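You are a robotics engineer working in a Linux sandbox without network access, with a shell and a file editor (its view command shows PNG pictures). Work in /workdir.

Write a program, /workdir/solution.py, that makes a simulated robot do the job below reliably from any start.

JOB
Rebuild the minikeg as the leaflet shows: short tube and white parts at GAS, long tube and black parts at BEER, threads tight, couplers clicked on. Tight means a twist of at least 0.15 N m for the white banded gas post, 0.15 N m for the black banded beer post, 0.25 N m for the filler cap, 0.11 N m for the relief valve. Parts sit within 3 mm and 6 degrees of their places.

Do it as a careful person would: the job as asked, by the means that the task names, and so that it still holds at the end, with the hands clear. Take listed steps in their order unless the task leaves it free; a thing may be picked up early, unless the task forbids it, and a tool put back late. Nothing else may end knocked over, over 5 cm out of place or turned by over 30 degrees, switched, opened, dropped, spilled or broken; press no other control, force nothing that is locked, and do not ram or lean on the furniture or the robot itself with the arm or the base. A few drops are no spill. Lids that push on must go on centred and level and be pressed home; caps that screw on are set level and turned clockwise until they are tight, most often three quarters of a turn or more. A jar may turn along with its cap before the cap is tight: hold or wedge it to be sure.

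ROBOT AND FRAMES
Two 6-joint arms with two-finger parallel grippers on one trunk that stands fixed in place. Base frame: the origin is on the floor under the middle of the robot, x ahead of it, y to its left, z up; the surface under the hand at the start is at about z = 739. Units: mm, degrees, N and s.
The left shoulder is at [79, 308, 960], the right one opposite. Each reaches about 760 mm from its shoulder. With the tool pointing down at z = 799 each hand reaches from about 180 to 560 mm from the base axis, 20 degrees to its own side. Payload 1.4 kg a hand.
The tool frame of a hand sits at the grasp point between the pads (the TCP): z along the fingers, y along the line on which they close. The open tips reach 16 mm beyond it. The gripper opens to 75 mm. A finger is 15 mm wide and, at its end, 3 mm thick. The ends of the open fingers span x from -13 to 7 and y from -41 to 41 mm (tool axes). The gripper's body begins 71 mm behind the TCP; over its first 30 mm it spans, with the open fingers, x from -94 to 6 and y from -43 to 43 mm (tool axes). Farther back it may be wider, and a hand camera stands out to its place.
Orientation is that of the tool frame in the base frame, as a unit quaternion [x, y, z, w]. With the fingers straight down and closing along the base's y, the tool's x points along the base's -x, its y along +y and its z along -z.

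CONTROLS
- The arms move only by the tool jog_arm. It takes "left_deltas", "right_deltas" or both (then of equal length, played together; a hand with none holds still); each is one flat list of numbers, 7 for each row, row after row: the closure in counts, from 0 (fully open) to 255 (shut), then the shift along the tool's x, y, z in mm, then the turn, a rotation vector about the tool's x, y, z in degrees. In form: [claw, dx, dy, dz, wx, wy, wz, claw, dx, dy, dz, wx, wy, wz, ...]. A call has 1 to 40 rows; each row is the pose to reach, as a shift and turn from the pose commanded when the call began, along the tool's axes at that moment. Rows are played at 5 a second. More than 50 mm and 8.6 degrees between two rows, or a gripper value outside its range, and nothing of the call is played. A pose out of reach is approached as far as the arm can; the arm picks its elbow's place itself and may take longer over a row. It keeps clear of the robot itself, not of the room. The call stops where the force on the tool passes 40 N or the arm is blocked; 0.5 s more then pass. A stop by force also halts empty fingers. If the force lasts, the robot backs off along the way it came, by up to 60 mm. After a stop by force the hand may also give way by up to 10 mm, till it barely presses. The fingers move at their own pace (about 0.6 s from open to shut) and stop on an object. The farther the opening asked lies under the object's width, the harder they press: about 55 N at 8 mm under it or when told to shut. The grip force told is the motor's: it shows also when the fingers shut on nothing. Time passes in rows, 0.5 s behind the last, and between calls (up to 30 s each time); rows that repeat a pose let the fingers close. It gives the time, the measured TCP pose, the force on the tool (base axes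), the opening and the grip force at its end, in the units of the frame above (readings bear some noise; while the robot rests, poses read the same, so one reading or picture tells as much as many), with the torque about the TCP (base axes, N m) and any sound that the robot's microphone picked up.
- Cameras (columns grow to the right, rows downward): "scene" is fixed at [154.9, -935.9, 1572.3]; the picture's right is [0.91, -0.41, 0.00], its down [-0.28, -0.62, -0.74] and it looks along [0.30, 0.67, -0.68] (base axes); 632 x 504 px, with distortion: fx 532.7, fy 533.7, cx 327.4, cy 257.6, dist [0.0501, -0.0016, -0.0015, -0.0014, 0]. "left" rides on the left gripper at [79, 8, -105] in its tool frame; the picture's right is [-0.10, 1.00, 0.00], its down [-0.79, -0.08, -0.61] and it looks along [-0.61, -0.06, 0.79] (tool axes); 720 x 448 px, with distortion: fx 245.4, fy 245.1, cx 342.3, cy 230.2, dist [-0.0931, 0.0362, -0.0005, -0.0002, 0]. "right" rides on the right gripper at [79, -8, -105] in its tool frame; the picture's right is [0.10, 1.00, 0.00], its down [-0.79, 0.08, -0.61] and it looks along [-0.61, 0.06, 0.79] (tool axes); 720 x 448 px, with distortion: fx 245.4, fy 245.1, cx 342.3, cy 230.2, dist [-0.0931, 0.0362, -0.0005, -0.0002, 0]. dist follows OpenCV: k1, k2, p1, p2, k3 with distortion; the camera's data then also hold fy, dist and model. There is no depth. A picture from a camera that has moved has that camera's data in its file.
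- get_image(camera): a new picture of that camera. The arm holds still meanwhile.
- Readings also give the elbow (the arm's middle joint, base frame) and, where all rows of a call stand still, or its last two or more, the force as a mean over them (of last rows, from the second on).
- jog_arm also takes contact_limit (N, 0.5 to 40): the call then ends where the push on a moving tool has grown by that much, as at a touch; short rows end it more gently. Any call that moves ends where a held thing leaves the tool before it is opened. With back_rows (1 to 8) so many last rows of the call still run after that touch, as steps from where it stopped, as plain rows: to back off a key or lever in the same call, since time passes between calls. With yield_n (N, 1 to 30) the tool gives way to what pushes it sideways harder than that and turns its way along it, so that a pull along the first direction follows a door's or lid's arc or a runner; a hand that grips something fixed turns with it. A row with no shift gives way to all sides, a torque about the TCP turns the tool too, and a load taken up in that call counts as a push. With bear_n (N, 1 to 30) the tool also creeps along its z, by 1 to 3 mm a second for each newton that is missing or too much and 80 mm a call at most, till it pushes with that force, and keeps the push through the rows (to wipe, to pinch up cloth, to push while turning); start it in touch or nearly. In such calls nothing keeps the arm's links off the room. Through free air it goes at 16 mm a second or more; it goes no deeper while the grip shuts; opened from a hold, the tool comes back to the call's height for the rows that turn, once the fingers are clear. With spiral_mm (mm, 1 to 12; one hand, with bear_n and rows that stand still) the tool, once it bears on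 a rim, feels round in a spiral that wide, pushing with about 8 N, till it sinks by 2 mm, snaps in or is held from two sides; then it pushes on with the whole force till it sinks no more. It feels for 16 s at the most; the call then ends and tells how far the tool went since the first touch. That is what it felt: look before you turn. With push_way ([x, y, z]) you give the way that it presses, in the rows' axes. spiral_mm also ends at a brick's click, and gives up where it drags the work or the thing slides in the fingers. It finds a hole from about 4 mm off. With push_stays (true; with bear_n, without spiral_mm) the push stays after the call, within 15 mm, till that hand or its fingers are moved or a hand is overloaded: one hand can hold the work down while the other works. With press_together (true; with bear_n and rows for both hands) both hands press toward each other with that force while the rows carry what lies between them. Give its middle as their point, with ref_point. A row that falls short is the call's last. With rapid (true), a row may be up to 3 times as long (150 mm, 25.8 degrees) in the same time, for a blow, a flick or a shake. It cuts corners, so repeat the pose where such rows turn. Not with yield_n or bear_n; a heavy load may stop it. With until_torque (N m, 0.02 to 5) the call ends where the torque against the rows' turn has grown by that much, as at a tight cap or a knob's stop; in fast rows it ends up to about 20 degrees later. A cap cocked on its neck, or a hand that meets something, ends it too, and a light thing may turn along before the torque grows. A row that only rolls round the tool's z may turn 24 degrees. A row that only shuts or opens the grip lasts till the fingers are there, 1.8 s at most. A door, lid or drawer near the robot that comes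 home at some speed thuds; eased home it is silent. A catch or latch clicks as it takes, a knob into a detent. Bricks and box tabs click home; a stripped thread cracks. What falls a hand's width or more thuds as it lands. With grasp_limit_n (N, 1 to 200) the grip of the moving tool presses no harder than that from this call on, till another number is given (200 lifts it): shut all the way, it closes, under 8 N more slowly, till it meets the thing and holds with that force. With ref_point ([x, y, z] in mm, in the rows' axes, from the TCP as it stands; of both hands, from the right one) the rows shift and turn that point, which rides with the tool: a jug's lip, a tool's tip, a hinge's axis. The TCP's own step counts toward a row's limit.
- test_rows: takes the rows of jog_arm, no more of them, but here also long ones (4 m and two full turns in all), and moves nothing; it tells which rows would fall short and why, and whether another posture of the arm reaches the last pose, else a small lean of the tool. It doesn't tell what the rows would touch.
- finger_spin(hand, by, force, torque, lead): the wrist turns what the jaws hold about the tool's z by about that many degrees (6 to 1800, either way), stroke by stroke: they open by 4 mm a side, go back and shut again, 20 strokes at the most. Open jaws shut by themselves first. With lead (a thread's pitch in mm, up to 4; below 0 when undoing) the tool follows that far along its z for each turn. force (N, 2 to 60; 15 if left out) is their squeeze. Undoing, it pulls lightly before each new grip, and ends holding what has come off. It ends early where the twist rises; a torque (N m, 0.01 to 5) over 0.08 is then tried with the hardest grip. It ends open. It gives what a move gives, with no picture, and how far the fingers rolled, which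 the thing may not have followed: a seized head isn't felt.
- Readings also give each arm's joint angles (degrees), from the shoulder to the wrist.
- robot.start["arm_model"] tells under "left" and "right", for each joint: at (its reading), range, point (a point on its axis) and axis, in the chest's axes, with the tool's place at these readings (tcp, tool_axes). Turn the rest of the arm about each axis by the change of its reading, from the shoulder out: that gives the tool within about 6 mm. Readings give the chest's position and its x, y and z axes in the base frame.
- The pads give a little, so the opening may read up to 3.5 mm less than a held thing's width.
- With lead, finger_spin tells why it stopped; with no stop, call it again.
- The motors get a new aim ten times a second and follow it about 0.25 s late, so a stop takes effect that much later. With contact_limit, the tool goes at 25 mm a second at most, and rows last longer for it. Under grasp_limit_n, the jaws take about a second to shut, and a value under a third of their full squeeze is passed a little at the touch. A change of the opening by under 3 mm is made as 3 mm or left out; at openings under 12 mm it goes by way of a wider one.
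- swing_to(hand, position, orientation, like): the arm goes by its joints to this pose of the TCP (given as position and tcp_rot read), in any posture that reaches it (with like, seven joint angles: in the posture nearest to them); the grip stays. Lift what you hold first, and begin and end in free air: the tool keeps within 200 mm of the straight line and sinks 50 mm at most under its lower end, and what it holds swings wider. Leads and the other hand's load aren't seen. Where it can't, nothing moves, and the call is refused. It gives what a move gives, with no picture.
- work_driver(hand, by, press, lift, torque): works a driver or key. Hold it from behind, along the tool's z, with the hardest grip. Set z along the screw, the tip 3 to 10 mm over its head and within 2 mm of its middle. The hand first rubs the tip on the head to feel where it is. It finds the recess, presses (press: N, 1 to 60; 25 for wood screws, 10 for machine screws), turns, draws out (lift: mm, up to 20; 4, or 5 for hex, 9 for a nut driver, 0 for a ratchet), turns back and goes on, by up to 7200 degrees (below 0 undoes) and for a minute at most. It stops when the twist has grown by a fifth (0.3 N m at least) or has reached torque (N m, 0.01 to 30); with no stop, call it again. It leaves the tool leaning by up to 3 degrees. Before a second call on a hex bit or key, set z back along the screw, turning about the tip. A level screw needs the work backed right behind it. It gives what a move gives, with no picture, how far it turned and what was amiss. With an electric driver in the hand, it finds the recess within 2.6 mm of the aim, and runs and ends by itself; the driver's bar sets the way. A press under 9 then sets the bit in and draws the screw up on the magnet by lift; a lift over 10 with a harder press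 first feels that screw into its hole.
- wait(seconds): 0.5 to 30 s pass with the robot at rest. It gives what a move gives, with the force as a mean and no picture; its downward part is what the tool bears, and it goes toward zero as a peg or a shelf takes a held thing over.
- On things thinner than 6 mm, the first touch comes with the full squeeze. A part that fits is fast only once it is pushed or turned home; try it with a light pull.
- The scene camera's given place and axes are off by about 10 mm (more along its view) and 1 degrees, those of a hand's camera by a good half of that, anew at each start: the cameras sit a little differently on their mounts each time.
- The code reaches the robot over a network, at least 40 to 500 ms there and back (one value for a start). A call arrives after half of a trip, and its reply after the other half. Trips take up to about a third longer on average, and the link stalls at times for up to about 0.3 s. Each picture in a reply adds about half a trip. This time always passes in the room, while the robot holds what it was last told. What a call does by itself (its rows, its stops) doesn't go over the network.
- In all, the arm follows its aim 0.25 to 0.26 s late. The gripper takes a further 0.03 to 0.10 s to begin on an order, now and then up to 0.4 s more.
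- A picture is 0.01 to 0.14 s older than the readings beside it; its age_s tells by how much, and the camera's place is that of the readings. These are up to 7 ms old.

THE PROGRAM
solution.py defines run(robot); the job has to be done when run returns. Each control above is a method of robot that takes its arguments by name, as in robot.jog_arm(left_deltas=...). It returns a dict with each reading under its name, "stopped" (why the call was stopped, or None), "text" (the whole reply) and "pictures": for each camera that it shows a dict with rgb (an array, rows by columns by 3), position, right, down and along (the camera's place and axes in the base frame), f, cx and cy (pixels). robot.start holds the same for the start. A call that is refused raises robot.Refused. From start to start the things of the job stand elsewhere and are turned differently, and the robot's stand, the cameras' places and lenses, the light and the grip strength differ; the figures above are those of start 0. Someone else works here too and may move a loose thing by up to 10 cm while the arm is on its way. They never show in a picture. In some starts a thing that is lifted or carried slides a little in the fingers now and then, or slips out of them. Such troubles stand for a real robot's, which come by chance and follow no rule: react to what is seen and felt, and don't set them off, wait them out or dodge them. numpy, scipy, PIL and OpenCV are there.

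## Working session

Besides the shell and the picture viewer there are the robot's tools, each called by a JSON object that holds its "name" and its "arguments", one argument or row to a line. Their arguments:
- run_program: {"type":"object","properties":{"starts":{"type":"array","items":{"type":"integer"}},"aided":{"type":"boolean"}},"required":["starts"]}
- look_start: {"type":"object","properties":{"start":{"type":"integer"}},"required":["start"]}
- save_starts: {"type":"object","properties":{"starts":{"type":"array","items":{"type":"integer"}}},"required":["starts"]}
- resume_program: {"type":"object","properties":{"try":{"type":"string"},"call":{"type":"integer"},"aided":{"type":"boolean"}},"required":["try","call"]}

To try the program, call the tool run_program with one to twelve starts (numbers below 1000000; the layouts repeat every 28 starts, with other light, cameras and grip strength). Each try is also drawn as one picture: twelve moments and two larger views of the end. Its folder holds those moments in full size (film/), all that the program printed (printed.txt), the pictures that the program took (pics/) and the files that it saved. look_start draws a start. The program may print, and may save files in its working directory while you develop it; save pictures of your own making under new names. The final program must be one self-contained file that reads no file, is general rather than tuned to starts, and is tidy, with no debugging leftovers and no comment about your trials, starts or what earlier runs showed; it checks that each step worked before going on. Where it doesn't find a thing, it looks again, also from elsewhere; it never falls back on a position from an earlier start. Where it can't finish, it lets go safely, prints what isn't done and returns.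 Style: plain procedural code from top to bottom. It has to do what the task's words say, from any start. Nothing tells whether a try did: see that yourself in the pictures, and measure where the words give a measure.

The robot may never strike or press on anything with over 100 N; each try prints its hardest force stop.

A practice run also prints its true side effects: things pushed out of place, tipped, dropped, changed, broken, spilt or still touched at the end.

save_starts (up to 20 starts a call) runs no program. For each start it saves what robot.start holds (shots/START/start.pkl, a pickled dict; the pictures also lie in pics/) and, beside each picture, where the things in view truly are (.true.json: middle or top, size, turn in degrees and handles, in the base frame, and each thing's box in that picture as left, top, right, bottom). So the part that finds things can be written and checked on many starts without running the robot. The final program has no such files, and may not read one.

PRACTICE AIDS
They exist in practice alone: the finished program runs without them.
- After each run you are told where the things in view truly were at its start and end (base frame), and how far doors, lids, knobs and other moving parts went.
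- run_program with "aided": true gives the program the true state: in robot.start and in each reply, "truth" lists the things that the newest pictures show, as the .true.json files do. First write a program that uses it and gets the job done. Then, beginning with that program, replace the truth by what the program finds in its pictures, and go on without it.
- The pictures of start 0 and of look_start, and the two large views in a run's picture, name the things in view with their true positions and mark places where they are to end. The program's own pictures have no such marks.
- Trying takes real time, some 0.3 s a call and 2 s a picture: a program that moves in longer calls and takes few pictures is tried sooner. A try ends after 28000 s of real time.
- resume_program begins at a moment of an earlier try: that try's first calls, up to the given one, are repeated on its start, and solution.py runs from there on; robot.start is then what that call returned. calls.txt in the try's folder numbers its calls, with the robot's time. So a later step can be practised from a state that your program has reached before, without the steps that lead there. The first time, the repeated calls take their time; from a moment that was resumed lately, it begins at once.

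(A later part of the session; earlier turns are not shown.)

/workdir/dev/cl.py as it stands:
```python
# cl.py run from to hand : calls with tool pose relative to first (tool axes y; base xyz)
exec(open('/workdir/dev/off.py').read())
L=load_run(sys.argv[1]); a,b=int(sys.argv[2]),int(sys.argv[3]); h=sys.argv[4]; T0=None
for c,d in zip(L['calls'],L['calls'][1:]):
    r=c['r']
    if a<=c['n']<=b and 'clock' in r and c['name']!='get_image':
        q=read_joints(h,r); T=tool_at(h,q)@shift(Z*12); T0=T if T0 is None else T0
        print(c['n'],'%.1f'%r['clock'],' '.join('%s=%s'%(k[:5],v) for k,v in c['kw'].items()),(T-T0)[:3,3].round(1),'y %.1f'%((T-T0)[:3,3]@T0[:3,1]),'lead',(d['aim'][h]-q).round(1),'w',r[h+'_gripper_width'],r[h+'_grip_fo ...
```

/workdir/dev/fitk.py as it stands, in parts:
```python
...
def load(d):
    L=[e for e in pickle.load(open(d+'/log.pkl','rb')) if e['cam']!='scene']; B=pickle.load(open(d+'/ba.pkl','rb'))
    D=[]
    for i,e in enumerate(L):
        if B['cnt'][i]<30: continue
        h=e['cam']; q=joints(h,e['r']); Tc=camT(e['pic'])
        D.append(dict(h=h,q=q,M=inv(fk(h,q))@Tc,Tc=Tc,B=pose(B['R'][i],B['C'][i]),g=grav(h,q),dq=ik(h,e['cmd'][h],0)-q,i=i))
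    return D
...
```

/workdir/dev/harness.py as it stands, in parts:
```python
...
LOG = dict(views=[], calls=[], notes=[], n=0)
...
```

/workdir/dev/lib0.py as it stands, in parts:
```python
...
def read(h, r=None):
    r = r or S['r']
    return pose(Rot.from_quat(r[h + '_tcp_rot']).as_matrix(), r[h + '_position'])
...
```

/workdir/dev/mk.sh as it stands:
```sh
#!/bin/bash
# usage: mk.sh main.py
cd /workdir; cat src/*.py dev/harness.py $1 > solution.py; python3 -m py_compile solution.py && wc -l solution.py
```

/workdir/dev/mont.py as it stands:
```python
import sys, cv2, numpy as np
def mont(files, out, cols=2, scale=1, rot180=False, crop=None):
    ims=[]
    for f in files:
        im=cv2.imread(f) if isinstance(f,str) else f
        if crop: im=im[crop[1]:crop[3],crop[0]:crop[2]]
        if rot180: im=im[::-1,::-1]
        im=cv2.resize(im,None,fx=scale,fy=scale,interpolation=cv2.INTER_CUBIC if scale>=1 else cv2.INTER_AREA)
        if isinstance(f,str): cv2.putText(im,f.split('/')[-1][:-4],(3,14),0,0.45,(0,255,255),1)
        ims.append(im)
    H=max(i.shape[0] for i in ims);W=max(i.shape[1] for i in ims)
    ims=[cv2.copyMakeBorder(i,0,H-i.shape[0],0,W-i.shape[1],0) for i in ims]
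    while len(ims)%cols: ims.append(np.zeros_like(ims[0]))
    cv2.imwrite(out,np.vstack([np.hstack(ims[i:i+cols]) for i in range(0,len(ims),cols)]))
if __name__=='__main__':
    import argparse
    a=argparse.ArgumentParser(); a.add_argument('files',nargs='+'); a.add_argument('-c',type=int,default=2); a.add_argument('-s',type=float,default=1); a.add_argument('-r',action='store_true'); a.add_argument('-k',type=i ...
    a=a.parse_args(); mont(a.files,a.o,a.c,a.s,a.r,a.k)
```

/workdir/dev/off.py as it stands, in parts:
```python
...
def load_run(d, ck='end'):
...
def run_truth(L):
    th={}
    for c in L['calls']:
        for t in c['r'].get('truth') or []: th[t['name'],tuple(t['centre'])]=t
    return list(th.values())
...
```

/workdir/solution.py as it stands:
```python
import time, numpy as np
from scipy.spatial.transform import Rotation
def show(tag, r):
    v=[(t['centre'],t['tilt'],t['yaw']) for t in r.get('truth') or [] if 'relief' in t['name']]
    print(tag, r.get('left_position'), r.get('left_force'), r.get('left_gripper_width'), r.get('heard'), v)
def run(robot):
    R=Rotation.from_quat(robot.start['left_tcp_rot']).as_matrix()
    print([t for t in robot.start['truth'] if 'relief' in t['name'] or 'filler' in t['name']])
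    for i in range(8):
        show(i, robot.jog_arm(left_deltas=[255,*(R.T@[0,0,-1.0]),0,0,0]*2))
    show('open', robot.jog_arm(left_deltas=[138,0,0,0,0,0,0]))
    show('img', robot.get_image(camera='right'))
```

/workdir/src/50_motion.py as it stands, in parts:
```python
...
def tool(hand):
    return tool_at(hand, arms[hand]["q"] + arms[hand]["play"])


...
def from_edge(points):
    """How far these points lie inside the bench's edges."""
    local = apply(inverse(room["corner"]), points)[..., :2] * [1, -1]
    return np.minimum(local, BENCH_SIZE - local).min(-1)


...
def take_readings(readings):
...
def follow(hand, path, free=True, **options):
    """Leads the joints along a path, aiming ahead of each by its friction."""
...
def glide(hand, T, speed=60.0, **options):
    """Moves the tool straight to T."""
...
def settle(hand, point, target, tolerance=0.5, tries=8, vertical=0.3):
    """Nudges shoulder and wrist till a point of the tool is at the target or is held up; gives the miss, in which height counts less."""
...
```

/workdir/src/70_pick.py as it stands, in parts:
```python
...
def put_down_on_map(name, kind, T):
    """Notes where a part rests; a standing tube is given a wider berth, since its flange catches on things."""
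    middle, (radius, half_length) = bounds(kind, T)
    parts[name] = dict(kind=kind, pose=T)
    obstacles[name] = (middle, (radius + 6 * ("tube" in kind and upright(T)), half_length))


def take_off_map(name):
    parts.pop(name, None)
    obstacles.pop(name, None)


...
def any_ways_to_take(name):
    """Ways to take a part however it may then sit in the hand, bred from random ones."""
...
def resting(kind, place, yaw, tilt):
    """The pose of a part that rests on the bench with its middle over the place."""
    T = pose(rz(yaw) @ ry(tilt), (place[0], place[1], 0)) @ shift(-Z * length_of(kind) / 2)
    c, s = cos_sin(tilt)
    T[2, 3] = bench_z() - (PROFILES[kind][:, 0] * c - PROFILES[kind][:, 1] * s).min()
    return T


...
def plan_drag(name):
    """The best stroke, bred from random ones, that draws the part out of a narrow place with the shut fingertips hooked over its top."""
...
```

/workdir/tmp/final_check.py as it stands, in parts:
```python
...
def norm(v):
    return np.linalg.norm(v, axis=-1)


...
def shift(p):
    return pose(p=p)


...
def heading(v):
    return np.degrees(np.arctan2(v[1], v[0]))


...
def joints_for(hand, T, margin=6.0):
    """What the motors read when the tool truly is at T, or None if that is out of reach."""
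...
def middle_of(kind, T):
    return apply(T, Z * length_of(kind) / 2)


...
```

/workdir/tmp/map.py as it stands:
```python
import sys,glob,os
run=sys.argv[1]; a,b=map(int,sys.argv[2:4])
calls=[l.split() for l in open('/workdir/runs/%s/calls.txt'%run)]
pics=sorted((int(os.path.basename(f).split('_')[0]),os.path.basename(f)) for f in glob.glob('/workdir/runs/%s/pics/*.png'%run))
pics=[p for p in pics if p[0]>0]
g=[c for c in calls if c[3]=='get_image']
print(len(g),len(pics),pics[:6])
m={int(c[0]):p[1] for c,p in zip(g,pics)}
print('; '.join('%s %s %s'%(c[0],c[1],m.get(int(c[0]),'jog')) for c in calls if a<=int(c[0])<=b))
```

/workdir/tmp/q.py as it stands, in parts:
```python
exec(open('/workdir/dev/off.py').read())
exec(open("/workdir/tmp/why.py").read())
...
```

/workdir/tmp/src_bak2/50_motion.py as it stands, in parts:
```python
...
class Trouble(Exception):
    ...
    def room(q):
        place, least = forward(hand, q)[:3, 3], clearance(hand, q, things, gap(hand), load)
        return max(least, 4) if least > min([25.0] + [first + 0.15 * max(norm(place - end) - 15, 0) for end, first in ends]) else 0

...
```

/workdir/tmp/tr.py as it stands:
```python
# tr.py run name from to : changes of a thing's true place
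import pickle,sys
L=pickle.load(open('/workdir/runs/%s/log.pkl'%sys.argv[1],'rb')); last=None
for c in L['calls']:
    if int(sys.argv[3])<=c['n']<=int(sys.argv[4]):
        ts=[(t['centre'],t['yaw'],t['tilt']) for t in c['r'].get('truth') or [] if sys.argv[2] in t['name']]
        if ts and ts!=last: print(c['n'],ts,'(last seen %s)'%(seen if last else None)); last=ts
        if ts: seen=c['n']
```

```bash
cd /workdir && cat > tmp/v.py <<'E'
import pickle,glob,numpy as np,os
for f in sorted(glob.glob('/workdir/runs/0[4-7]*/log.pkl')):
    try: L=pickle.load(open(f,'rb'))
    except Exception as e: continue
    last=None
    for c in L['calls']:
        th=c['r'].get('truth') or []
        v=[t for t in th if 'relief' in t['name']]; k=[t for t in th if 'filler' in t['name']]
        if c['name']=='jog_arm':
            w={h:(c['r'][h+'_gripper_width'],c['r'][h+'_grip_force']) for h in ('left','right')}
            if last and any(17<lw[h][0]<22 and lw[h][1]>20 and w[h][0]>30 for h in w) and np.abs(last[0][:2]).max()<4:
                after=(np.array(v[0]['centre'])-kc,v[0]['tilt']) if v else None
                print(f.split('/')[3][:12].replace('start',''),last[0].astype(int),last[1],'->',*( (after[0].astype(int),after[1]) if after else ['?']),end=' | '); break
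            lw=w
        if v and k: kc=np.array(k[0]['centre']); last=(np.array(v[0]['centre'])-kc,v[0]['tilt'])
E
python3 tmp/v.py | sed 's/  */ /g; s/\[ /[/g'
```

```text
040_19 [0 0 25] 0 -> [0 0 25] 0 | 040_25 [0 0 25] 0 -> [0 0 25] 0 | 040_26 [0 0 25] 0 -> [0 0 25] 0 | 040_27 [0 0 26] 2 -> [0 0 25] 0 | 040_5 [0 0 27] 2 -> [0 0 25] 0 | 040_8 [0 0 25] 0 -> [0 0 25] 0 | 047_103 [0 0 25] 0 -> [0 0 25] 0 | 047_23 [0 0 24] 0 -> [0 0 24] 0 | 047_24 [0 0 25] 0 -> [0 0 24] 0 | 047_47 [0 0 24] 0 -> [0 0 24] 0 | 048_19 [0 0 25] 0 -> [0 0 25] 0 | 048_200 [0 0 25] 0 -> [0 0 25] 0 | 048_201 [0 0 25] 0 -> [0 0 25] 0 | 048_202 [0 0 25] 0 -> [0 0 25] 0 | 048_203 [0 0 25] 0 -> [0 0 25] 0 | 048_23 [0 0 24] 0 -> [0 0 24] 0 | 048_66 [0 0 24] 0 -> [0 0 24] 0 | 049_10 [0 0 25] 0 -> [0 0 25] 0 | 049_204 [-1 0 26] 0 -> [0 0 25] 0 | 049_205 [0 0 24] 0 -> [0 0 24] 0 | 049_207 [0 0 27] 1 -> [0 0 25] 0 | 049_210 [0 0 25] 0 -> [0 0 25] 0 | 049_66 [0 0 24] 0 -> [0 0 24] 0 | 051_208 [0 0 25] 0 -> [0 0 25] 0 | 052_209 [0 0 24] 0 -> [0 0 24] 0 | 052_211 [0 0 25] 0 -> [0 0 25] 0 | 052_212 [0 0 27] 4 -> [0 0 25] 0 | 052_213 [0 -1 28] 5 -> [0 0 24] 0 | 052_215 [0 0 25] 0 -> [0 0 25] 0 | 052_216 [0 0 24] 0 -> [0 0 24] 0 | 052_66 [0 0 25] 2 -> [0 0 24] 0 | 055_217 [0 0 26] 1 -> [0 0 24] 0 | 055_218 [0 0 27] 1 -> [0 0 25] 0 | 055_219 [0 0 24] 0 -> [0 0 24] 0 | 055_221 [0 0 25] 0 -> [0 0 25] 0 | 055_222 [0 0 25] 0 -> [0 0 25] 0 | 055_223 [0 0 27] 1 -> [0 0 25] 0 | 055_224 [0 0 25] 0 -> [0 0 25] 0 | 057_225 [0 0 27] 3 -> [0 0 25] 0 | 057_227 [0 -1 27] 1 -> [0 0 25] 0 | 057_229 [1 0 27] 1 -> [0 0 25] 0 | 057_242 [0 0 27] 1 -> [0 0 25] 0 | 057_248 [0 -1 27] 0 -> [0 0 25] 0 | 065_230 [0 -1 27] 4 -> [0 0 25] 0 | 065_231 [0 0 28] 2 -> [0 0 25] 0 | 065_232 [0 0 25] 0 -> [0 0 25] 0 | 065_233 [0 0 24] 0 -> [0 0 24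] 0 | 065_235 [0 0 25] 0 -> [0 0 25] 0 | 065_236 [0 0 24] 0 -> [0 0 24] 0 | 065_237 [1 0 28] 3 -> [0 0 25] 0 | 065_238 [0 0 25] 0 -> [0 0 25] 0 | 068_301 [0 0 24] 0 -> [0 0 24] 0 | 068_309 [0 0 27] 2 -> [0 0 25] 0 | 068_311 [0 0 27] 3 -> [0 0 25] 0 | 068_312 [0 0 25] 0 -> [0 0 25] 0 | 068_313 [0 0 24] 0 -> [0 0 24] 0 | 068_318 [0 0 27] 1 -> [-343 655 -318] 107 | 070_308 [0 0 24] 0 -> [0 0 24] 0 | 070_310 [0 0 26] 1 -> [0 0 25] 0 | 077_409 [1 -1 27] 2 -> [2 11 25] 74 | 
```

```bash
cd /workdir && python3 tmp/tr.py 077_start409 relief 0 10; python3 dev/cl.py 077_start409 0 6 left; ls runs | grep 224; grep TROUBLE runs/055_start224/notes.txt | head -3; python3 tmp/tr.py 055_start224 relief 0 2000 | tail -12
```

```text
1 [([501.0, 25.0, 910.0], -48.0, 2)] (last seen None)
2 [([502.0, 37.0, 908.0], 11.0, 74)] (last seen 1)
3 [([501.0, 39.0, 907.0], 19.0, 90)] (last seen 2)
4 [([502.0, 39.0, 907.0], 18.0, 90)] (last seen 3)
1 1028.5 secon=0.5 [0. 0. 0.] y 0.0 lead [0. 0. 0. 0. 0. 0.] w 19.6 42.3 F [1.7, 0.6, 1.8]  
2 1029.4 left_=1 [ 0.3 -0.2 -0.8] y -0.3 lead [ 0.  -0.1 -0.1  0.2  0.   0. ] w 23.8 6.5 F [1.8, 0.7, 2.8]  
3 1030.2 left_=1 [ 0.4 -0.3 -1.6] y -0.5 lead [ 0.  -0.1 -0.2  0.5  0.1 -0. ] w 29.8 0.1 F [0.6, -0.6, 1.9]  
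4 1031.7 left_=5 [-1.7  1.3 10.5] y 2.1 lead [ 0.1 -0.8 -1.   1.   0.1  0.1] w 29.8 0.2 F [0.0, 0.8, -1.9]  
5 1033.3 left_=5 [-1.3  0.3 -5.1] y 1.2 lead [ 0.1  0.5  0.5 -0.3 -0.   0.1] w 29.8 0.0 F [4.9, -0.2, 1.8]  
6 1034.7 left_=4 [-1.3  1.5 -4.8] y 1.4 lead [ 0.  -0.6 -0.4  0.2 -0.1  0.2] w 29.8 0.0 F [0.1, 0.2, -1.0]  
055_start224
069_start224
 229  522.3 TROUBLE the beer poppet hasn't stayed in its place
 291  704.7 TROUBLE the beer poppet slipped out
 791 1772.8 TROUBLE the gas coupler slipped out
721 [([308.0, -166.0, 917.0], -174.0, 1)] (last seen 720)
722 [([310.0, -166.0, 917.0], -174.0, 1)] (last seen 721)
726 [([310.0, -166.0, 918.0], -174.0, 0)] (last seen 725)
727 [([310.0, -167.0, 910.0], -175.0, 0)] (last seen 726)
741 [([310.0, -167.0, 909.0], -24.0, 0)] (last seen 740)
746 [([310.0, -167.0, 908.0], 127.0, 0)] (last seen 745)
752 [([310.0, -167.0, 908.0], -82.0, 0)] (last seen 751)
757 [([310.0, -167.0, 907.0], 69.0, 0)] (last seen 756)
763 [([310.0, -167.0, 906.0], -141.0, 0)] (last seen 762)
769 [([310.0, -167.0, 906.0], -169.0, 0)] (last seen 768)
775 [([310.0, -167.0, 906.0], -173.0, 0)] (last seen 774)
776 [([310.0, -167.0, 906.0], -177.0, 0)] (last seen 775)
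```

```bash
cd /workdir && cat > tmp/v.py <<'E'
import pickle,glob,numpy as np,os,collections,sys
W={'poppet':(8,13),'post':(22,28),'filler':(50,56),'coupler':(22,28)}
S=collections.defaultdict(lambda:collections.defaultdict(list))
for f in sorted(glob.glob('/workdir/runs/0[4-7]*/log.pkl')):
    try: L=pickle.load(open(f,'rb'))
    except Exception as e: continue
    last=None; lw=None
    for c in L['calls']:
        th=c['r'].get('truth') or []
        k=[t for t in th if 'minikeg' in t['name']]
        if c['name']=='jog_arm':
            w={h:(c['r'][h+'_gripper_width'],c['r'][h+'_grip_force']) for h in ('left','right')}
            for h in w:
              if last and lw and k and prev=='get_image' and lw[h][1]>8 and w[h][0]>lw[h][0]+8:
                p=np.array(c['r'][h+'_position']); kz=k[0]['centre'][2]
                for key,(a,b) in W.items():
                    if a<lw[h][0]<b and p[2]>kz+50:
                        near=lambda th:min([t for t in th if key in t['name']],key=lambda t:np.linalg.norm(t['centre']-p),default=None)
                        A,B=near(last),near(th)
                        if A and np.linalg.norm(A['centre']-p)<25:
                            bad=B is None or B['tilt']>12
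                            S[key][int(A['centre'][2]-kz)].append('%d'%A['tilt']+('>%s(%s@%d)'%(B and (int(B['centre'][2]-kz),B['tilt']),f.split('/')[3].replace('start',''),c['n']) if bad else ''))
            lw=w
        prev=c['name']
        if th: last=th
for key in S:
    print(key)
    for z in sorted(S[key]): print('  ',z,' '.join(S[key][z]))
E
python3 tmp/v.py; grep -h -A2 "lower 29 tip" runs/0[567]*/notes.txt | grep -o "lower 29 tip \[[^]]*\]" | awk '{print $NF}' | tr -d ']' | sort -n | tr '\n' ' '; echo; grep -h "versus valve end" runs/0[567]*/notes.txt | sed 's/\[ */[/g; s/ *\]/]/g' | awk '{z=$8+0; if (z<35 && z>29) printf "%.1f\n", z}' | sort -n | uniq -c | tr -s ' \n' ' '
```

```text
poppet
   75 1
   76 1 2 1 2 3 1 0 1 1 3 1 1 1 2 1 1 1 2 1 2 0 1 2 1 1 0 1 3 1 1 2 1 0 1 2 2 1 1 1 0 1 0 3 1 1 1 1 1 3 2 1 2 1
   77 1 1 1 2 2 1 2 0 1 0 0 4 2 0 3 1 0 1 2 1 1 0 0 2 1 1 0 2 0 3 1 1 2 2 1 1 0 2 1 2 1 2 1 0 1 3 1 1 0 1 0 3 1 0 1 2 1 1 1
   78 2 1 3 0 1
   79 3
post
   79 0 0 0
   80 0 1 3
   81 1 1 0 0 2
   82 0 0 0 1 2 1 1 1 1 1 2 0 0
   83 0 1 1 0 2 0 0 1 1 1 0 1 0 1 1 1 1 1 0 0 1 0 0 0>(81, 31)(055_220@330) 1
   84 0 1 0 0 2 1 1 1 0 2
   85 1 0 1
filler
   82 0 0 0 0 0 0 0 0 0 0 0 0 0 0 0 0 0 0 0 0 0 0 0 0 0 0 0 0 0 0 0 0 0 0 0 0 0 0 0 0 0 0 0 0 0
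   83 0 0 3 1 1 0
   84 1 0
coupler
   112 1 1
     29.96 30.28 30.35 30.42 30.55 30.59 30.59 30.81 30.87 30.91 30.93 31.03 31.18 31.44 31.59 31.78 32.05 32.21 32.23 32.29 32.39 32.39 32.43 32.45 32.52 32.62 32.73 32.74 32.78 32.96 33.02 33.34 33.39 33.53 33.61 33.69 34.09 34.11 34.14 34.25 34.63 34.85 35.34 
 1 30.4 4 30.5 6 30.6 11 30.7 10 30.8 7 30.9 7 31.0 4 31.1 1 31.2 1 31.4 1 31.7 1 32.1 1 32.3 1 32.4 2 32.6 2 32.7 1 32.8 2 32.9 2 33.1 1 33.4 2 33.5 1 33.6 1 33.7 1 33.9 1 34.2 1 34.3 2 34.4 1 34.5 3 34.9 1 35.0 
```

```bash
cd /workdir && python3 tmp/tr.py 055_start224 poppet 205 222 | cut -c1-150; python3 dev/cl.py 055_start224 208 220 left | cut -c1-140; cat > dev/m21.py <<'E'
def main(robot):
    h='left'; robot_link['robot']=robot; take_readings(robot.wait(seconds=0.5)); arms[h].update(claw=255,sure=False)
    def v():
        t=[t for t in LOG['truth'] if 'relief' in t['name']]; k=[t for t in LOG['truth'] if 'filler' in t['name']]
        return ((np.array(t[0]['centre'])-k[0]['centre']).astype(int).tolist(),t[0]['tilt']) if t else ([99]*3,99)
    def spiral(T):
        path = [joints_for(h, shift(rz(1440 * share) @ X * 3 * np.sin(np.pi * share ** 3) ** 0.5) @ T, 0) for share in np.linspace(0, 0.999, 48)]
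        follow(h, path, free=False)
    T0=shift([-0.5,0.5,-3])@tool(h)
    arms[h]['aim']=arms[h]['q']+np.array([0,.6,.5,0,0,0])
    spiral(shift(-Z*3.3)@tool(h)); print('first',v())
    glide(h,shift(Z*25)@T0); glide(h,shift(Z*12)@T0,30); print(v())
    rg=np.random.default_rng(1)
    for i in range(14):
        off=np.r_[rg.normal(0,0.7,2),0]
        glide(h,shift(Z*20)@T0,30); glide(h,shift(Z*9+off)@T0,30); settle(h,np.zeros(3),T0[:3,3]+Z*9+off,0.4,4,0.3)
        a=v()
        glide(h,shift(off-Z*1)@T0,15,free=False); b=v(); c=''
        if b[0][2]>25: spiral(shift(off-Z*1)@T0); c=v()
        print(i,off[:2].round(1),a,b,'->',c)
        if v()[1]>30: break
E
dev/mk.sh dev/m21.py
```

```text
205 [([257.0, -106.0, 895.0], -107.0, 1), ([353.0, -96.0, 885.0], 103.0, 0)] (last seen None)
209 [([257.0, -106.0, 895.0], -107.0, 0), ([353.0, -96.0, 885.0], 103.0, 0)] (last seen 208)
211 [([257.0, -106.0, 888.0], -107.0, 0), ([353.0, -96.0, 885.0], 103.0, 0)] (last seen 210)
214 [([280.0, 51.0, 738.0], 9.0, 90), ([353.0, -96.0, 885.0], 103.0, 0)] (last seen 213)
215 [([388.0, 67.0, 738.0], 6.0, 90), ([353.0, -96.0, 885.0], 103.0, 0)] (last seen 214)
208 486.9 left_=2 [0. 0. 0.] y 0.0 lead [-0.  -0.7  0.  -0.2  0.6 -0. ] w 9.6 29.5 F [0.3, -0.3, -0.9]  
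209 488.2 left_=2 [-0.1 -0.1  0.1] y -0.1 lead [ 0.  -0.7  0.  -0.2  0.7 -0. ] w 9.6 29.6 F [-0.4, 0.1, -2.1]  
210 489.4 left_=2 [-0.5 -0.5  0.1] y -0.6 lead [ 0.1 -0.8  0.1 -0.1  0.8  0. ] w 9.6 29.4 F [-0.2, -0.7, -1.4]  
211 491.6 left_=7 [ 0.5 -0.2 -8.5] y 0.4 lead [-0.1  0.6  1.1 -1.   0.  -0.1] w 9.6 29.4 F [0.3, -0.3, 2.0]  
214 494.2 left_=1 [ 0.7 -0.6 -9. ] y 0.4 lead [-0.1  0.6  0.9 -0.7  0.   0. ] w 24.6 0.0 F [0.1, -0.4, 3.0]  thud
215 496.5 left_=7 [ 1.9 -1.1 37. ] y 1.3 lead [ 0.1  0.6 -0.4  0.5  0.   0. ] w 24.6 0.1 F [-3.5, 5.9, -3.4]  
218 500.7 right=10 rapid=True [ 1.9 -1.1 37. ] y 1.3 lead [ 0.1  0.6 -0.4  0.5  0.   0. ] w 24.6 0.0 F [-3.4, 6.3, -2.2]  
219 504.4 left_=8 rapid=True [ 38.9 -40.   18.7] y 18.5 lead [-0.2  0.7  0.1 -0.2 -0.7 -0.8] w 24.6 0.0 F [0.7, -2.0, 1.6]  
2600 solution.py
```

{"name": "resume_program", "arguments": {
  "try": "071_start409",
  "call": 561,
  "aided": true
}}

```text
start 409: the program ran to its end; ended at 1262 s after 99 calls; force stops 0; side effects: kh relief is still touched; picture: runs/079_start409/film.png
truly, at the start (base frame, mm): minikeg middle [465.0, 16.0, 807.0], turned -74.0 degrees; short gas tube middle [609.0, 22.0, 757.0], turned -99.0 degrees; poppet valve middle [313.0, 258.0, 744.0], turned 17.0 degrees; long beer tube middle [572.0, 246.0, 802.0], turned -77.0 degrees; poppet valve middle [304.0, 68.0, 744.0], turned 74.0 degrees; sealing ring middle [292.0, -134.0, 735.0], turned -29.0 degrees; white banded gas post middle [557.0, 370.0, 743.0], turned -84.0 degrees; gas coupler middle [542.0, -248.0, 744.0], turned -25.0 degrees; black banded beer post middle [350.0, 151.0, 743.0], turned -69.0 degrees; beer coupler middle [635.0, -308.0, 744.0], turned 104.0 degrees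; filler cap middle [480.0, -468.0, 745.0], turned 51.0 degrees; relief valve middle [507.0, -118.0, 741.0], turned 162.0 degrees; parts block middle [427.0, 207.0, 740.0], turned -86.0 degrees; tube rack middle [579.0, 215.0, 749.0], turned -77.0 degrees
truly, at the end (base frame, mm): minikeg middle [466.0, 16.0, 807.0], turned -73.0 degrees; poppet valve middle [426.0, 54.0, 883.0], turned 139.0 degrees; sealing ring middle [500.0, 26.0, 865.0], turned 15.0 degrees; white banded gas post middle [426.0, 54.0, 882.0], turned 86.0 degrees; gas coupler middle [542.0, -248.0, 744.0], turned -25.0 degrees; black banded beer post middle [453.0, -38.0, 882.0], turned -101.0 degrees; beer coupler middle [635.0, -308.0, 744.0], turned 104.0 degrees; filler cap middle [501.0, 26.0, 883.0], turned 115.0 degrees; relief valve middle [500.0, 22.0, 912.0], turned -47.0 degrees; parts block middle [427.0, 207.0, 740.0], turned -86.0 degrees; tube rack middle [579.0, 215.0, 749.0], turned -77.0 degrees; leaflet middle [810.0, -251.0, 863.0], turned -86.0 degrees
first ([0, 0, 24], 0)
([-1, 0, 36], 1)
0 [0.2 0.6] ([-1, -1, 32], 1) ([0, -1, 27], 1) -> ([0, 0, 24], 0)
1 [ 0.2 -0.9] ([0, -1, 31], 1) ([0, -1, 27], 1) -> ([0, -1, 27], 1)
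2 [0.6 0.3] ([0, 0, 32], 1) ([0, 0, 24], 0) -> 
3 [-0.4  0.4] ([-2, -1, 32], 1) ([-1, -1, 27], 1) -> ([-1, -1, 28], 2)
4 [0.3 0.2] ([-1, 0, 34], 1) ([0, 0, 26], 1) -> ([0, 0, 24], 0)
5 [0.  0.4] ([-1, 0, 32], 1) ([-1, 0, 27], 1) -> ([0, 0, 24], 0)
6 [-0.5 -0.1] ([-2, -1, 31], 1) ([-1, -1, 27], 1) -> ([-1, -1, 27], 1)
7 [-0.3  0.4] ([-1, 0, 33], 1) ([0, 0, 24], 0) -> 
8 [ 0.  -0.2] ([-1, -1, 32], 1) ([-1, -1, 27], 1) -> ([0, -1, 27], 1)
9 [-0.5 -0.2] ([-1, 0, 32], 1) ([0, 0, 26], 1) -> ([0, 0, 24], 0)
10 [ 0.  -0.2] ([-1, -1, 34], 1) ([0, -1, 27], 1) -> ([0, -1, 28], 1)
11 [0.9 0.7] ([0, 1, 31], 1) ([0, 0, 24], 0) -> 
12 [-1.9 -1.3] ([-3, -2, 32], 1) ([-2, -2, 29], 2) -> ([-2, -4, 29], 2)
13 [-0.1 -0.3] ([-2, -2, 32], 1) ([-1, -3, 29], 2) -> ([-1, -4, 29], 2)
cpu 1 real 454 calls 99 MB 90
```

```bash
cd /workdir && cat dev/off.py; ls runs/068_start318/*.pkl | xargs -n1 basename | tr '\n' ' '; sed -n '/^def find_room/,/^def likely_places/p' tmp/final_v2.py; sed -n '/^def has_room/,/^def edge_odds/p' tmp/final_v2.py; python3 tmp/map.py 071_start402 290 315
```

```text
import glob,pickle,sys,time,json,os
sys.path.insert(0,'/workdir/dev')
for _f in sorted(glob.glob('/workdir/src/*.py')): exec(compile(open(_f).read(),_f,'exec'))
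from mont import mont
np.set_printoptions(precision=2,suppress=True,linewidth=170)
def overlay(view,sets,centre=None,half=60,scale=4,gamma=1):
    im=view['rgb'][...,::-1]
    im=(255*(np.clip(im,0,255)/255)**gamma).astype(np.uint8)
    if centre is None: u0=v0=0
    else:
        c=pixels(view,centre); u0,v0=int(np.clip(c[0],0,im.shape[1]))-half,int(np.clip(c[1],0,im.shape[0]))-half
        im=cv2.copyMakeBorder(im,half,half,half,half,0)[v0+half:v0+3*half,u0+half:u0+3*half]
    im=cv2.resize(im,None,fx=scale,fy=scale,interpolation=cv2.INTER_CUBIC)
    for P,col in zip(sets,[(0,255,0),(0,0,255),(255,255,0),(255,0,255)]*9):
        for u,v in np.clip((pixels(view,P)-[u0,v0]+.5)*scale-.5,-99,9999): cv2.circle(im,(int(round(u)),int(round(v))),0 if scale<2 else 1,col,-1)
    return im[::-1,::-1].copy() if view['name']!='scene' else im
def start_truth(s):
    th={}
    for c in ('scene','left','right'):
        for t in json.load(open(f'/workdir/shots/{s}/pics/000_{c}.true.json'))['things']: th[t['name'],tuple(t['centre'])]=t
    return list(th.values())
def load_run(d, ck='end'):
    d=d if os.path.isdir(d) else '/workdir/runs/'+d
    L=pickle.load(open(d+'/log.pkl','rb'))
    n,st=pickle.load(open(d+'/ck_%s.pkl'%ck,'rb'))
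    for k,v in st.items():
        if k in globals():
            g=globals()[k]; g.clear(); (g.update if isinstance(g,dict) else g.extend)(v)
    robot_link['readings']=[c['r'] for c in L['calls'] if c['n']<=n and 'clock' in c['r']][-1]
    L['dir']=d
    fs=sorted(glob.glob(d+'/pics/*.png'),key=lambda f:int(os.path.basename(f).split('_')[0]))
    for v,f in zip(L['views'][::-1],fs[::-1]): v['file']=f; assert v['name'] in f
    return L
def get_view(L,v,replace=True):
    if isinstance(v,int): v=[x for x in L['views'] if x['n']==v][0]
    f=v['file']
    v=dict(v,rgb=cv2.imread(f)[...,::-1].copy())
    v['brightness']=float(np.median(v['rgb'][::8,::8]))
    if not replace: errors.update(v['errors']); keg.update(v['keg'])
    place_view(v)
    if keg['pose'] is not None: v['cylinders']=keg_cylinders(keg['pose'])
    return v
def run_truth(L):
    th={}
    for c in L['calls']:
        for t in c['r'].get('truth') or []: th[t['name'],tuple(t['centre'])]=t
    return list(th.values())
def truth_frame(th):
    k=[t for t in th if t['name']=='minikeg'][0]
    return keg['pose']@inverse(pose(rz(k['yaw']),np.array(k['centre'])+[0,0,LID_HEIGHT-75]))
KIND={'short gas tube':'short tube','long beer tube':'long tube','poppet valve':'poppet','white banded gas post':'gas post','black banded beer post':'beer post','sealing ring':'ring','filler cap':'cap','relief valve':'valve','gas coupler':'gas coupler','beer coupler':'beer coupler'}
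def truth_pose(t,F,yaw=None):
    R=rz(t['yaw'] if yaw is None else yaw)@ry(t['tilt'])
    return F@pose(R,t['centre'])@shift(-Z*length_of(KIND[t['name']])/2)
def note(*a): pass
def outline_pts(v,kind,T):
    P=apply(T,part_outline(kind)(apply(inverse(T),v['camera'][:3,3]))[:,:3]); return P[visible(v,P)]
def zoom(v,c,mm=30,px=320,sets=(),up=Z,gamma=1):
    """virtual camera looking at c"""
    e=v['camera'][:3,3]; f=unit(c-e); r=unit(np.cross(f,up)); d=np.cross(f,r)
    g=np.linspace(-mm,mm,px); P=c+g[None,:,None]*r+g[:,None,None]*d
    im=sample(v['rgb'],pixels(v,P),cv2.INTER_CUBIC)[...,::-1]
    im=(255*(np.clip(im,0,255)/255)**gamma).astype(np.uint8).copy()
    for Q,col in zip(sets,[(0,255,0),(0,0,255),(255,255,0),(255,0,255)]*9):
        w=np.asarray(Q).reshape(-1,3)-e; w=w*(norm(c-e)/(w@f))[:,None]
        for a,b in np.clip((np.c_[w@r,w@d]+mm)/(2*mm)*(px-1),-9,9999): cv2.circle(im,(int(round(a)),int(round(b))),1 if px/mm>7 else 0,col,-1)
    cv2.putText(im,str(v.get('n','')),(2,12),0,.45,(0,255,255),1)
    return im
ck_beer poppet.pkl ck_beer post.pkl ck_cap.pkl ck_end.pkl ck_gas poppet.pkl ck_gas post.pkl ck_in beer poppet.pkl ck_in beer post.pkl ck_in cap.pkl ck_in gas poppet.pkl ck_in gas post.pkl ck_in long tube.pkl ck_in ring.pkl ck_in short tube.pkl ck_long tube.pkl ck_ring.pkl ck_short tube.pkl ck_survey.pkl log.pkl def find_room(views):
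    """Finds the bench's front edge and its ends, and puts what borders on the bench on the map."""
    cell, (depth, length) = 5.0, BENCH_SIZE
    xs, ys = np.arange(0, 700, cell), np.arange(-1100, 900, cell)
    total, count, guesses = 0, 0.5, []
    for view in views:
        flat, shown = top_view(view, np.dstack([(0.5 - view["strange"]) * view["open"], view["open"]]), xs, ys, bench_z())
        total, count = total + flat[..., 0] * shown, count + flat[..., 1] * shown
    for yaw in np.arange(-20, 20, 0.5):
        strips = np.rint(corners(xs, ys, [0]) @ rz(yaw) / cell).astype(int).T[:2] + 300
        front, side = [np.convolve(np.bincount(each, (total / count).ravel(), 600), np.repeat([1, -1], 4), "same") for each in strips]
        ends = (np.roll(side, int(length / cell)) - side)[300:]
        guesses.append((front.max() + ends.max(), yaw, cell * (front.argmax() - 300), cell * ends.argmax()))
    _, yaw, front, left = max(guesses)
    T = room["corner"] = pose(rz(yaw)) @ shift((front, left, bench_z()))
    obstacles.update({"left wall": (T @ shift(Y * (35 + WALL[1])), WALL), "next bench": (T @ shift(-Y * (length + 100 + WALL[1])), WALL),
                      "back wall": (T @ shift(X * (depth + WALL[0])), WALL), "tins": (T @ shift(X * depth), (180, 260, 600))})


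def find_furniture(views):
    """Puts the room, the leaflet, the parts block and the tube rack on the map."""
    screen_off_box(views, *PLATFORM)
    if not room:
        find_room(views)
    points = corners(np.arange(-29, 30, 2), np.arange(-259, 260, 2), [0])
    weights = np.where((points[:, :1] > 0) & (np.abs(points[:, 1:2]) < LEAFLET[1]), 1.0, -1.0)
    covered = layer(views, bench_z() + 3, lambda view: view["strange"], lambda flat, shown: [flat - 0.5])
    feet = search_pattern(covered, points, lambda yaw: weights, range(-45, 46, 2))
    T = fit_box(views, [foot @ pose(ry(-LEAFLET_SLOPE), 2 * Z) @ shift(X * LEAFLET[0]) for foot in feet], LEAFLET)
    obstacles["leaflet"] = (T @ shift(-85 * Z), LEAFLET + [3, 5, 87])
    screen_off_box(views, *obstacles["leaflet"])
    for name, half in (("block", BLOCK), ("rack", RACK)):
        ends = corners((-1, 1), (-1, 1), [0])[[0, 1, 3, 2, 0]] * half
        rows = np.vstack([line(a, b, 0, norm(b - a) / 60) for a, b in zip(ends, ends[1:])])
        edges = layer(views, bench_z() + 2 * half[2], lambda view: shades(view["rgb"]), edge_ways)
        feet = search_pattern(edges, rows[:, :3], lambda yaw: -np.c_[cos_sin(2 * (heading(rows[:, 3:].T) + yaw))], range(-90, 90, 4))
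        obstacles[name] = (fit_box(views, [foot @ shift(Z * half[2]) for foot in feet], half), half)
        screen_off_box(views, *obstacles[name])


# ---------------------------------------------------------------- finding the parts

def likely_places(views, z, inner, outer):
def has_room(kind, T):
    """Whether a part at T would be clear of all that has been found."""
    axis = apply(T, np.outer(np.linspace(0.3 if upright(T) else 0.1, 0.9, 9), Z * length_of(kind)))
    things = surroundings("left", ("bench", "ring", "unseen"), False)
    if kind == "poppet" and "ring" in parts and np.abs(norm((axis - parts["ring"]["pose"][:3, 3])[:, :2]) - 24.5).min() < 5:
        return False
    return kind == "ring" or min(distance_to(thing, axis).min() for thing in things) > 1


def guesses_for(views, kind, tilt, places):
    """The likeliest poses for a part at this tilt, each with its weight and the views that show it best."""
    height, racked = radius_of(kind) if tilt % 180 else length_of(kind), kind == "long tube" and not tilt
    mark = (bench_z() + min((10, 24, 52, 75), key=lambda z: abs(z - height)), 22 * (kind == "ring"),
            min((6, 12, 27), key=lambda r: abs(r - radius_of(kind))))
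    if mark not in places:
        holes = [(x, y, 1.0) for x, y, _ in apply(obstacles["rack"][0], [RACK_HOLE * Y, -RACK_HOLE * Y])]
        places[mark] = holes if racked else likely_places(views, *mark)
    guesses = []
    for x, y, salience in places[mark]:
        best = best_views(views, (x, y, mark[0]) + corners((-1, 1), (-1, 1), [0]) * (mark[2] + 2), 4)
        if best:
            score, T = match_colours(best, kind, shift(Z * RACK_FLOOR * racked) @ resting(kind, (x, y), 0, tilt))
            usual = 0.4 if tilt and radius_of(kind) < 8 else 1.0
            if has_room(kind, T) and (score > 0 or radius_of(kind) < 11):
                guesses.append((max(score, 100) ** 0.5 * salience ** 2 * usual * len(best) / (len(best) + 1), T, best))
    return [(weight, each, best) for weight, T, best in sorted(guesses, key=lambda guess: -guess[0])[:6] for each in both_ways(kind, T)]


def find_parts(views, names):
    """Puts the parts that the views show on the map, the large ones first; gives the places that deserve another look."""
    places, doubtful = {}, []
    for large in (True, False):
        found = []
        for kind in [kind for kind in PROFILES if kind in map(kind_of, names) and (radius_of(kind) > 8) == large]:
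            for weight, T, best in [guess for tilt in STANCES[kind] for guess in guesses_for(views, kind, tilt, places)]:
                fits = [appraise(view, kind, T) for view in best]
                match, colour, score, bare = [np.mean([fit[key] for fit in fits]) for key in ("match", "colour", "score", "bare")]
                merit = weight * (match - 0.35) * bare ** 2 * (0.6 + 0.5 * np.tanh((score - SEEN) / 8))
                if match > 0.42 and bare > 0.55 and colour >= 0 and score > -SEEN:
                    found.append((merit, kind, fits[0]["pose"]))
        for merit, kind, T in sorted(found, key=lambda entry: -entry[0]):
            for name in [name for name in names if kind_of(name) == kind and name not in parts and has_room(kind, T)][:1]:
                put_down_on_map(name, kind, T)
                screen_off_part(views, kind, T)
                doubtful += [middle_of(kind, T)] * int(merit < (1.5 if large else 0.7))
    if any(name not in parts for name in names):
        things = surroundings("left", ("bench", "unseen"), False)
        for _, *spot in sorted((-salience, x, y, mark[0]) for mark in places for x, y, salience in places[mark]):
            if min(distance_to(thing, np.array([spot]))[0] for thing in things) > 8 and all(norm(spot - other) > 50 for other in doubtful):
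                doubtful.append(np.array(spot))
    return doubtful[:6]


def look_closely(spot):
    hand = "left" if spot[1] > 0 else "right"
    park(OTHER[hand])
    choices = viewpoints(hand, spot, (170, 280), 12, aside=35)
    points = spot + corners((-25, 0, 25), (-25, 0, 25), [0])
    return views_from(hand, sorted(choices, key=lambda q: -coverage(imagined(hand, q), points).sum())[:2])


def survey(names, views):
    """Looks over the bench till these parts are on the map, or three rounds haven't shown them."""
    obstacles["unseen"] = (shift((500, 0, bench_z() + 45)), (900, 1500, 100))
    for attempt in range(3):
        for name in [name for name in parts if parts[name]["pose"][2, 3] < keg["pose"][2, 3] - 5]:
            take_off_map(name)
        for hand in HANDS if attempt != 1 else ():
            park(OTHER[hand])
            views = views + sweep(hand, views if attempt == 0 else [])
        judged = [bench_view(view) for view in views]
        find_furniture(judged)
        spots = find_parts(judged, names)
        if attempt == 2 or len(parts) == len(names) and (attempt or not spots):
            break
        views = views + [view for spot in spots for view in look_closely(spot)]
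    del obstacles["unseen"]


# ---------------------------------------------------------------- measuring a part from close by

# Weights of lightness, redness and blueness that single out each strongly coloured material.
HUES = {RED: (0, 1, 0.6), BLUE: (0, -0.3, 1), BRASS: (0, -0.8, -0.8)}
# The least score at which a part counts as seen.
SEEN = 5.0
FINE_SKINS = {kind: skin(kind, 0.8 + radius_of(kind) / 8) for kind in PROFILES}


def edge_odds(view, centre, reach):
456 456 [(1, '001_left.png'), (2, '002_right.png'), (3, '003_scene.png'), (7, '007_right.png'), (9, '009_right.png'), (12, '012_right.png')]
290 620.7 329_right.png; 291 623.7 jog; 292 624.9 jog; 293 626.0 jog; 294 628.2 jog; 295 633.2 jog; 296 634.3 jog; 297 635.5 jog; 298 638.5 jog; 299 638.7 339_left.png; 300 639.1 340_right.png; 301 643.9 jog; 302 644.1 342_left.png; 303 644.5 343_right.png; 304 649.1 jog; 305 653.6 jog; 306 653.9 346_left.png; 307 654.2 347_right.png; 308 659.3 jog; 309 664.1 jog; 310 664.3 350_left.png; 311 664.7 351_right.png; 312 669.6 jog; 313 674.2 jog; 314 674.5 355_left.png; 315 674.8 356_right.png
```

```bash
cd /workdir && nproc && sed -n '/^def plan_drag/,$p' src/70_pick.py && cat > tmp/far.py <<'E'
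exec(open('/workdir/dev/off.py').read())
L=load_run('068_start318','beer poppet')
print(keg['pose'][:3,3],heading(keg['pose'][:3,0]),room['corner'][:3,3],heading(room['corner'][:3,0]))
th=run_truth(L); print([t for t in th if t['name']=='minikeg'][0])
for yaw in (-50,130):
    T=resting('gas post',(751,-119),yaw,90); put_down_on_map('gas post','gas post',T)
    print('edge',from_edge(middle_of('gas post',T)))
    t=time.time(); w=any_ways_to_take('gas post'); print([(x['hand'],round(x['cost'],1),x['style']) for x in w[:1]],time.time()-t)
    t=time.time(); p=plan_drag('gas post'); print(p['hand'],p['space'],p['worth'],p['style'],time.time()-t)
E
python3 tmp/far.py
```

```text
2
def plan_drag(name):
    """The best stroke, bred from random ones, that draws the part out of a narrow place with the shut fingertips hooked over its top."""
    kind, part = parts[name]["kind"], parts[name]["pose"]
    skin, things = apply(part, FINE_SKINS[kind][:, :3]), {hand: surroundings(hand, (name,), False) for hand in HANDS}

    def stroke(hand, style):
        """The style holds the first attitude, its change on the way, and how far from its middle and past its top the part is touched."""
        aside, past = np.clip(style[6] / 100, -0.4, 0.4), min(abs(style[7]) / 5, 9)
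        top = skin[norm(skin - apply(part, Z * length_of(kind) * (0.5 + aside)) - 20 * Z).argmin()]
        first, last, poses, space = aimed(*style[:3]), aimed(*style[:3] + style[3:6]), [], 2.0
        way = -unit(first[:, 2] * [1, 1, 0])
        for R, out, up in ((last, 35, 15), (first, -past, 2), (first, -past, -7), (last, 35, -9)):
            T = pose(R, top + way * out - R @ FINGERTIPS)
            T[2, 3] += max(top[2] + up, bench_z() + 2) - hand_points(T, 0)[HAND_POINTS[:, 2] > 10, 2].min()
            q = joints_for(hand, T, 3)
            if q is None:
                return dict(worth=-np.inf, space=-np.inf, hand=hand, style=style)
            poses, space = poses + [T], min(space, clearance(hand, q, things[hand], 0) + 3 * (up < 0))
        worth = space + 1.5 * past + 3 * way[0] - 5 * abs(aside) - norm(style[3:6]) / 20
        return dict(worth=worth, space=space, hand=hand, style=style, poses=poses, top=top)
    tribes = [[stroke(hand, RANDOM.uniform(-1, 1, 8) * [180, 80, 80, 10, 10, 10, 40, 40]) for _ in range(600)] for hand in HANDS * 2]
    for width in np.geomspace(15, 1, 40):
        tribes = [sorted(ways, key=lambda way: -way["worth"])[:5] for ways in tribes]
        tribes = [ways + [stroke(way["hand"], RANDOM.normal(way["style"], width)) for way in ways * 8] for ways in tribes]
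    note("DRAG", [(ways[0]["hand"], round(ways[0]["space"], 1), np.round(ways[0]["style"])) for ways in tribes])
    return max(sum(tribes, []), key=lambda way: way["worth"])


def drag_out(name):
    plan = plan_drag(name)
    if plan["space"] > -6:
        hand, start = plan["hand"], parts[name]["pose"]
        park(OTHER[hand])
        set_jaws(hand, 0)
        move_to(hand, plan["poses"][0])
        sight_part(hand, name, 3.0)
        step = (apply(parts[name]["pose"] @ inverse(start), plan["top"]) - plan["top"]) * [1, 1, 0]
        away, over, down, out = shift(step) @ plan["poses"]
        glide(hand, over, 20)
        settle(hand, FINGERTIPS, apply(over, FINGERTIPS), 1.5, 3, 0.7)
        for T in (down, out, away):
            glide(hand, T, 20, free=False)
            note("  drag", (tool(hand) - T)[:3, 3], robot_link["readings"][hand + "_force"], robot_link["readings"]["stopped"])
            peek(hand)


def neighbours(name, reach):
    """The loose parts within this reach of the part, the nearest first."""
    spot = obstacles[name][0][None, :3, 3]
    distances = sorted((distance_to(obstacles[other], spot)[0], other) for other in parts if other != name)
    return [other for distance, other in distances if distance < reach]


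def fetch(name, goal):
    """Takes the part in a grip that suits the goal, laying it or what is in the way elsewhere first if need be; gives the hand."""
    in_the_way = neighbours(name, 150)
    for _ in range(6):
        plan = plan_move(name, parts[name]["pose"], goal)
        detour = plan_detour(name, goal) if plan["cost"] > 12 else plan
        note("PLAN", name, *[(way.get("hand"), np.round(way.get("style", 0)), round(way["cost"], 1)) for way in (plan, detour)])
        if detour["cost"] < plan["cost"] - 3:
            pick_up(name, detour)
            set_down(detour["hand"], detour["goal"])
        elif plan["cost"] < np.inf:
            pick_up(name, plan)
            return plan["hand"]
        elif in_the_way:
            move_aside(in_the_way.pop(0))
        else:
            break
    if distance_to(PLATFORM, obstacles[name][0][None, :3, 3])[0] < 70:
        drag_out(name)
    take_off_map(name)
    raise Trouble("no way to take the %s" % name)

[ 414.53 -148.34  873.45] 162.54554450727707 [165.26 499.69 744.45] -4.0
{'name': 'minikeg', 'centre': [414.0, -147.0, 816.0], 'size': [174.0, 171.0, 152.0], 'yaw': 163.0, 'tilt': 0, 'foot_top_z': [740.0, 892.0]}
edge 122.52837787932117
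[] 2.8806650638580322Traceback (most recent call last):
  File "/workdir/tmp/far.py", line 9, in <module>
    t=time.time(); p=plan_drag('gas post'); print(p['hand'],p['space'],p['worth'],p['style'],time.time()-t)
                     ~~~~~~~~~^^^^^^^^^^^^
  File "/workdir/src/70_pick.py", line 325, in plan_drag
    skin, things = apply(part, FINE_SKINS[kind][:, :3]), {hand: surroundings(hand, (name,), False) for hand in HANDS}
                                                                ~~~~~~~~~~~~^^^^^^^^^^^^^^^^^^^^^^
  File "/workdir/src/50_motion.py", line 79, in surroundings
    loose = [(keg["pose"] @ T, *sizes) for T, *sizes in keg["loose"] if "loose" not in ignore]
                                                        ~~~^^^^^^^^^
KeyError: 'loose'
```

```bash
cd /workdir && sed -i "s/^L=load_run('068_start318','beer poppet')/L=load_run('068_start318','beer poppet'); keg['loose']=[]/" tmp/far.py && python3 tmp/far.py | tail -6; cat > tmp/far2.py <<'E'
exec(open('/workdir/dev/off.py').read())
L=load_run('068_start318','beer poppet'); keg['loose']=[]
for n in list(parts): take_off_map(n)
kind=sys.argv[1]
for x in range(660,800,20):
    o=[]
    for yaw in range(0,180,20):
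        T=resting(kind,(x,-119),yaw,90); put_down_on_map(kind,kind,T)
        w=any_ways_to_take(kind); o.append('%2.0f'%w[0]['cost'] if w else ' -')
    print(x,*o,flush=True)
E
timeout 400 python3 tmp/far2.py "gas post"
```

```text
edge 122.52837787932117
[] 2.8949997425079346
right 2.0 12.841855307492272 [-30.67  43.38 -49.85   0.06  -0.16  -0.13  -0.6   59.44] 17.739705324172974
edge 122.52837787932117
[] 2.8454248905181885
right 2.0 12.751081344042873 [-40.1   38.61 -55.71  -0.14  -0.89   0.84  -0.21 -49.9 ] 19.1585910320282
660  7  5  2  4  7 10  4  3  3
680  6  4  3  4  8  9  7  4  5
700  7  4  4  8  9  8  7  5  5
720  5  3  4  9 10  9  8 10  7
740  9  8  7  -  -  -  -  -  -
760  -  -  -  -  -  -  -  -  -
780  -  -  -  -  -  -  -  -  -
```

```bash
cd /workdir && sed -n '/^def lower/,/^def inspect/p' src/80_place.py; cat > dev/m21.py <<'E'
def main(robot):
    h='left'; robot_link['robot']=robot; take_readings(robot.wait(seconds=0.5)); arms[h].update(claw=255,sure=False)
    def v():
        t=[t for t in LOG['truth'] if 'relief' in t['name']]; k=[t for t in LOG['truth'] if 'filler' in t['name']]
        return ((np.array(t[0]['centre'])-k[0]['centre']).astype(int).tolist(),t[0]['tilt']) if t else ([99]*3,99)
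    def spiral(T):
        path = [joints_for(h, shift(rz(180 * share) @ X * 8 * np.sin(8 * np.pi * share)) @ T, 0) for share in np.linspace(0, 1, 39)]
        follow(h, path, free=False)
    T0=shift([-0.5,0.5,-3])@tool(h)
    rg=np.random.default_rng(1)
    for i in range(12):
        off=np.r_[rg.normal(0,0.7,2),0]
        if i in (2,7,11): continue
        glide(h,shift(Z*20)@T0,30); glide(h,shift(Z*9+off)@T0,30); settle(h,np.zeros(3),T0[:3,3]+Z*9+off,0.4,4,0.3)
        a=v()
        glide(h,shift(off-Z*1)@T0,15,free=False); b=v(); c=''
        if 29>b[0][2]>25: spiral(shift(off-Z*1)@T0); c=v(),robot_link['readings'][h+'_force']
        print(i,off[:2].round(1),a,b,'->',c)
        if v()[1]>30: break
E
dev/mk.sh dev/m21.py
```

```text
def lower(hand, place, height, speed=15.0, square=False):
    """Leads the held part down to this height, setting it upright on the way if asked to; gives the miss."""
    goal = on_keg(place, height)
    glide(hand, holding_at(hand, goal) if square else shift(goal[:3, 3] - held_pose(hand)[:3, 3]) @ tool(hand), speed, free=False)
    where(hand, place, "lower %d" % height)
    return norm((held_pose(hand) - goal)[:3, 3])


def feel_round(hand, place, height):
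    """Leads the held part round in a spiral while it bears lightly on the rim."""
    T = holding_at(hand, on_keg(place, height))
    path = [joints_for(hand, shift(rz(1440 * share) @ X * 3 * np.sin(np.pi * share ** 3) ** 0.5) @ T, 0) for share in np.linspace(0, 0.999, 48)]
    follow(hand, [q for q in path if q is not None] or [arms[hand]["q"]], free=False)
    where(hand, place, "felt")


def entered(hand, place):
    seen, end = measure_held(hand), apply(inverse(on_keg(place, 0)), held_pose(hand)[:3, 3])
    heights = HEIGHTS[arms[hand]["held"]["kind"]]
    return seen and end[2] < heights["safe"] and norm(end[:2]) < (3.5 if end[2] < heights["mouth"] - 2.5 else 2)


def insert(hand, place):
    """Sets the held part into its place and lets go once the cameras show it to have entered."""
    kind = arms[hand]["held"]["kind"]
    heights = HEIGHTS[kind]
    entry = max(heights["led"], heights["mouth"] - 9.5)
    for attempt in range(5):
        relocate_keg()
        if line_up(hand, place, attempt < 1):
            led = heights["mouth"] - descent(kind, holding_at(hand, on_keg(place, heights["mouth"])))
            lower(hand, place, entry)
            inside = entered(hand, place)
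            if not inside:
                feel_round(hand, place, entry)
                inside = entered(hand, place)
            if inside and (held_pose(hand) - on_keg(place, max(led, heights["rest"])))[2, 3] > 2:
                inside = lower(hand, place, led, 30, square="tube" in kind) < 14
            if inside:
                keg["loose"] = cylinders_of(kind, shift(place + Z * (heights["rest"] + 2)))
                return let_go(hand)
        glide(hand, shift(Z * (on_keg(place, heights["top"] + 20) - held_pose(hand))[2, 3]) @ tool(hand), 30)
    keg["doubted"] = True
    raise Trouble("the %s doesn't go into its place" % kind)


def inspect(kind, place, heights, looks=4):
2598 solution.py
```

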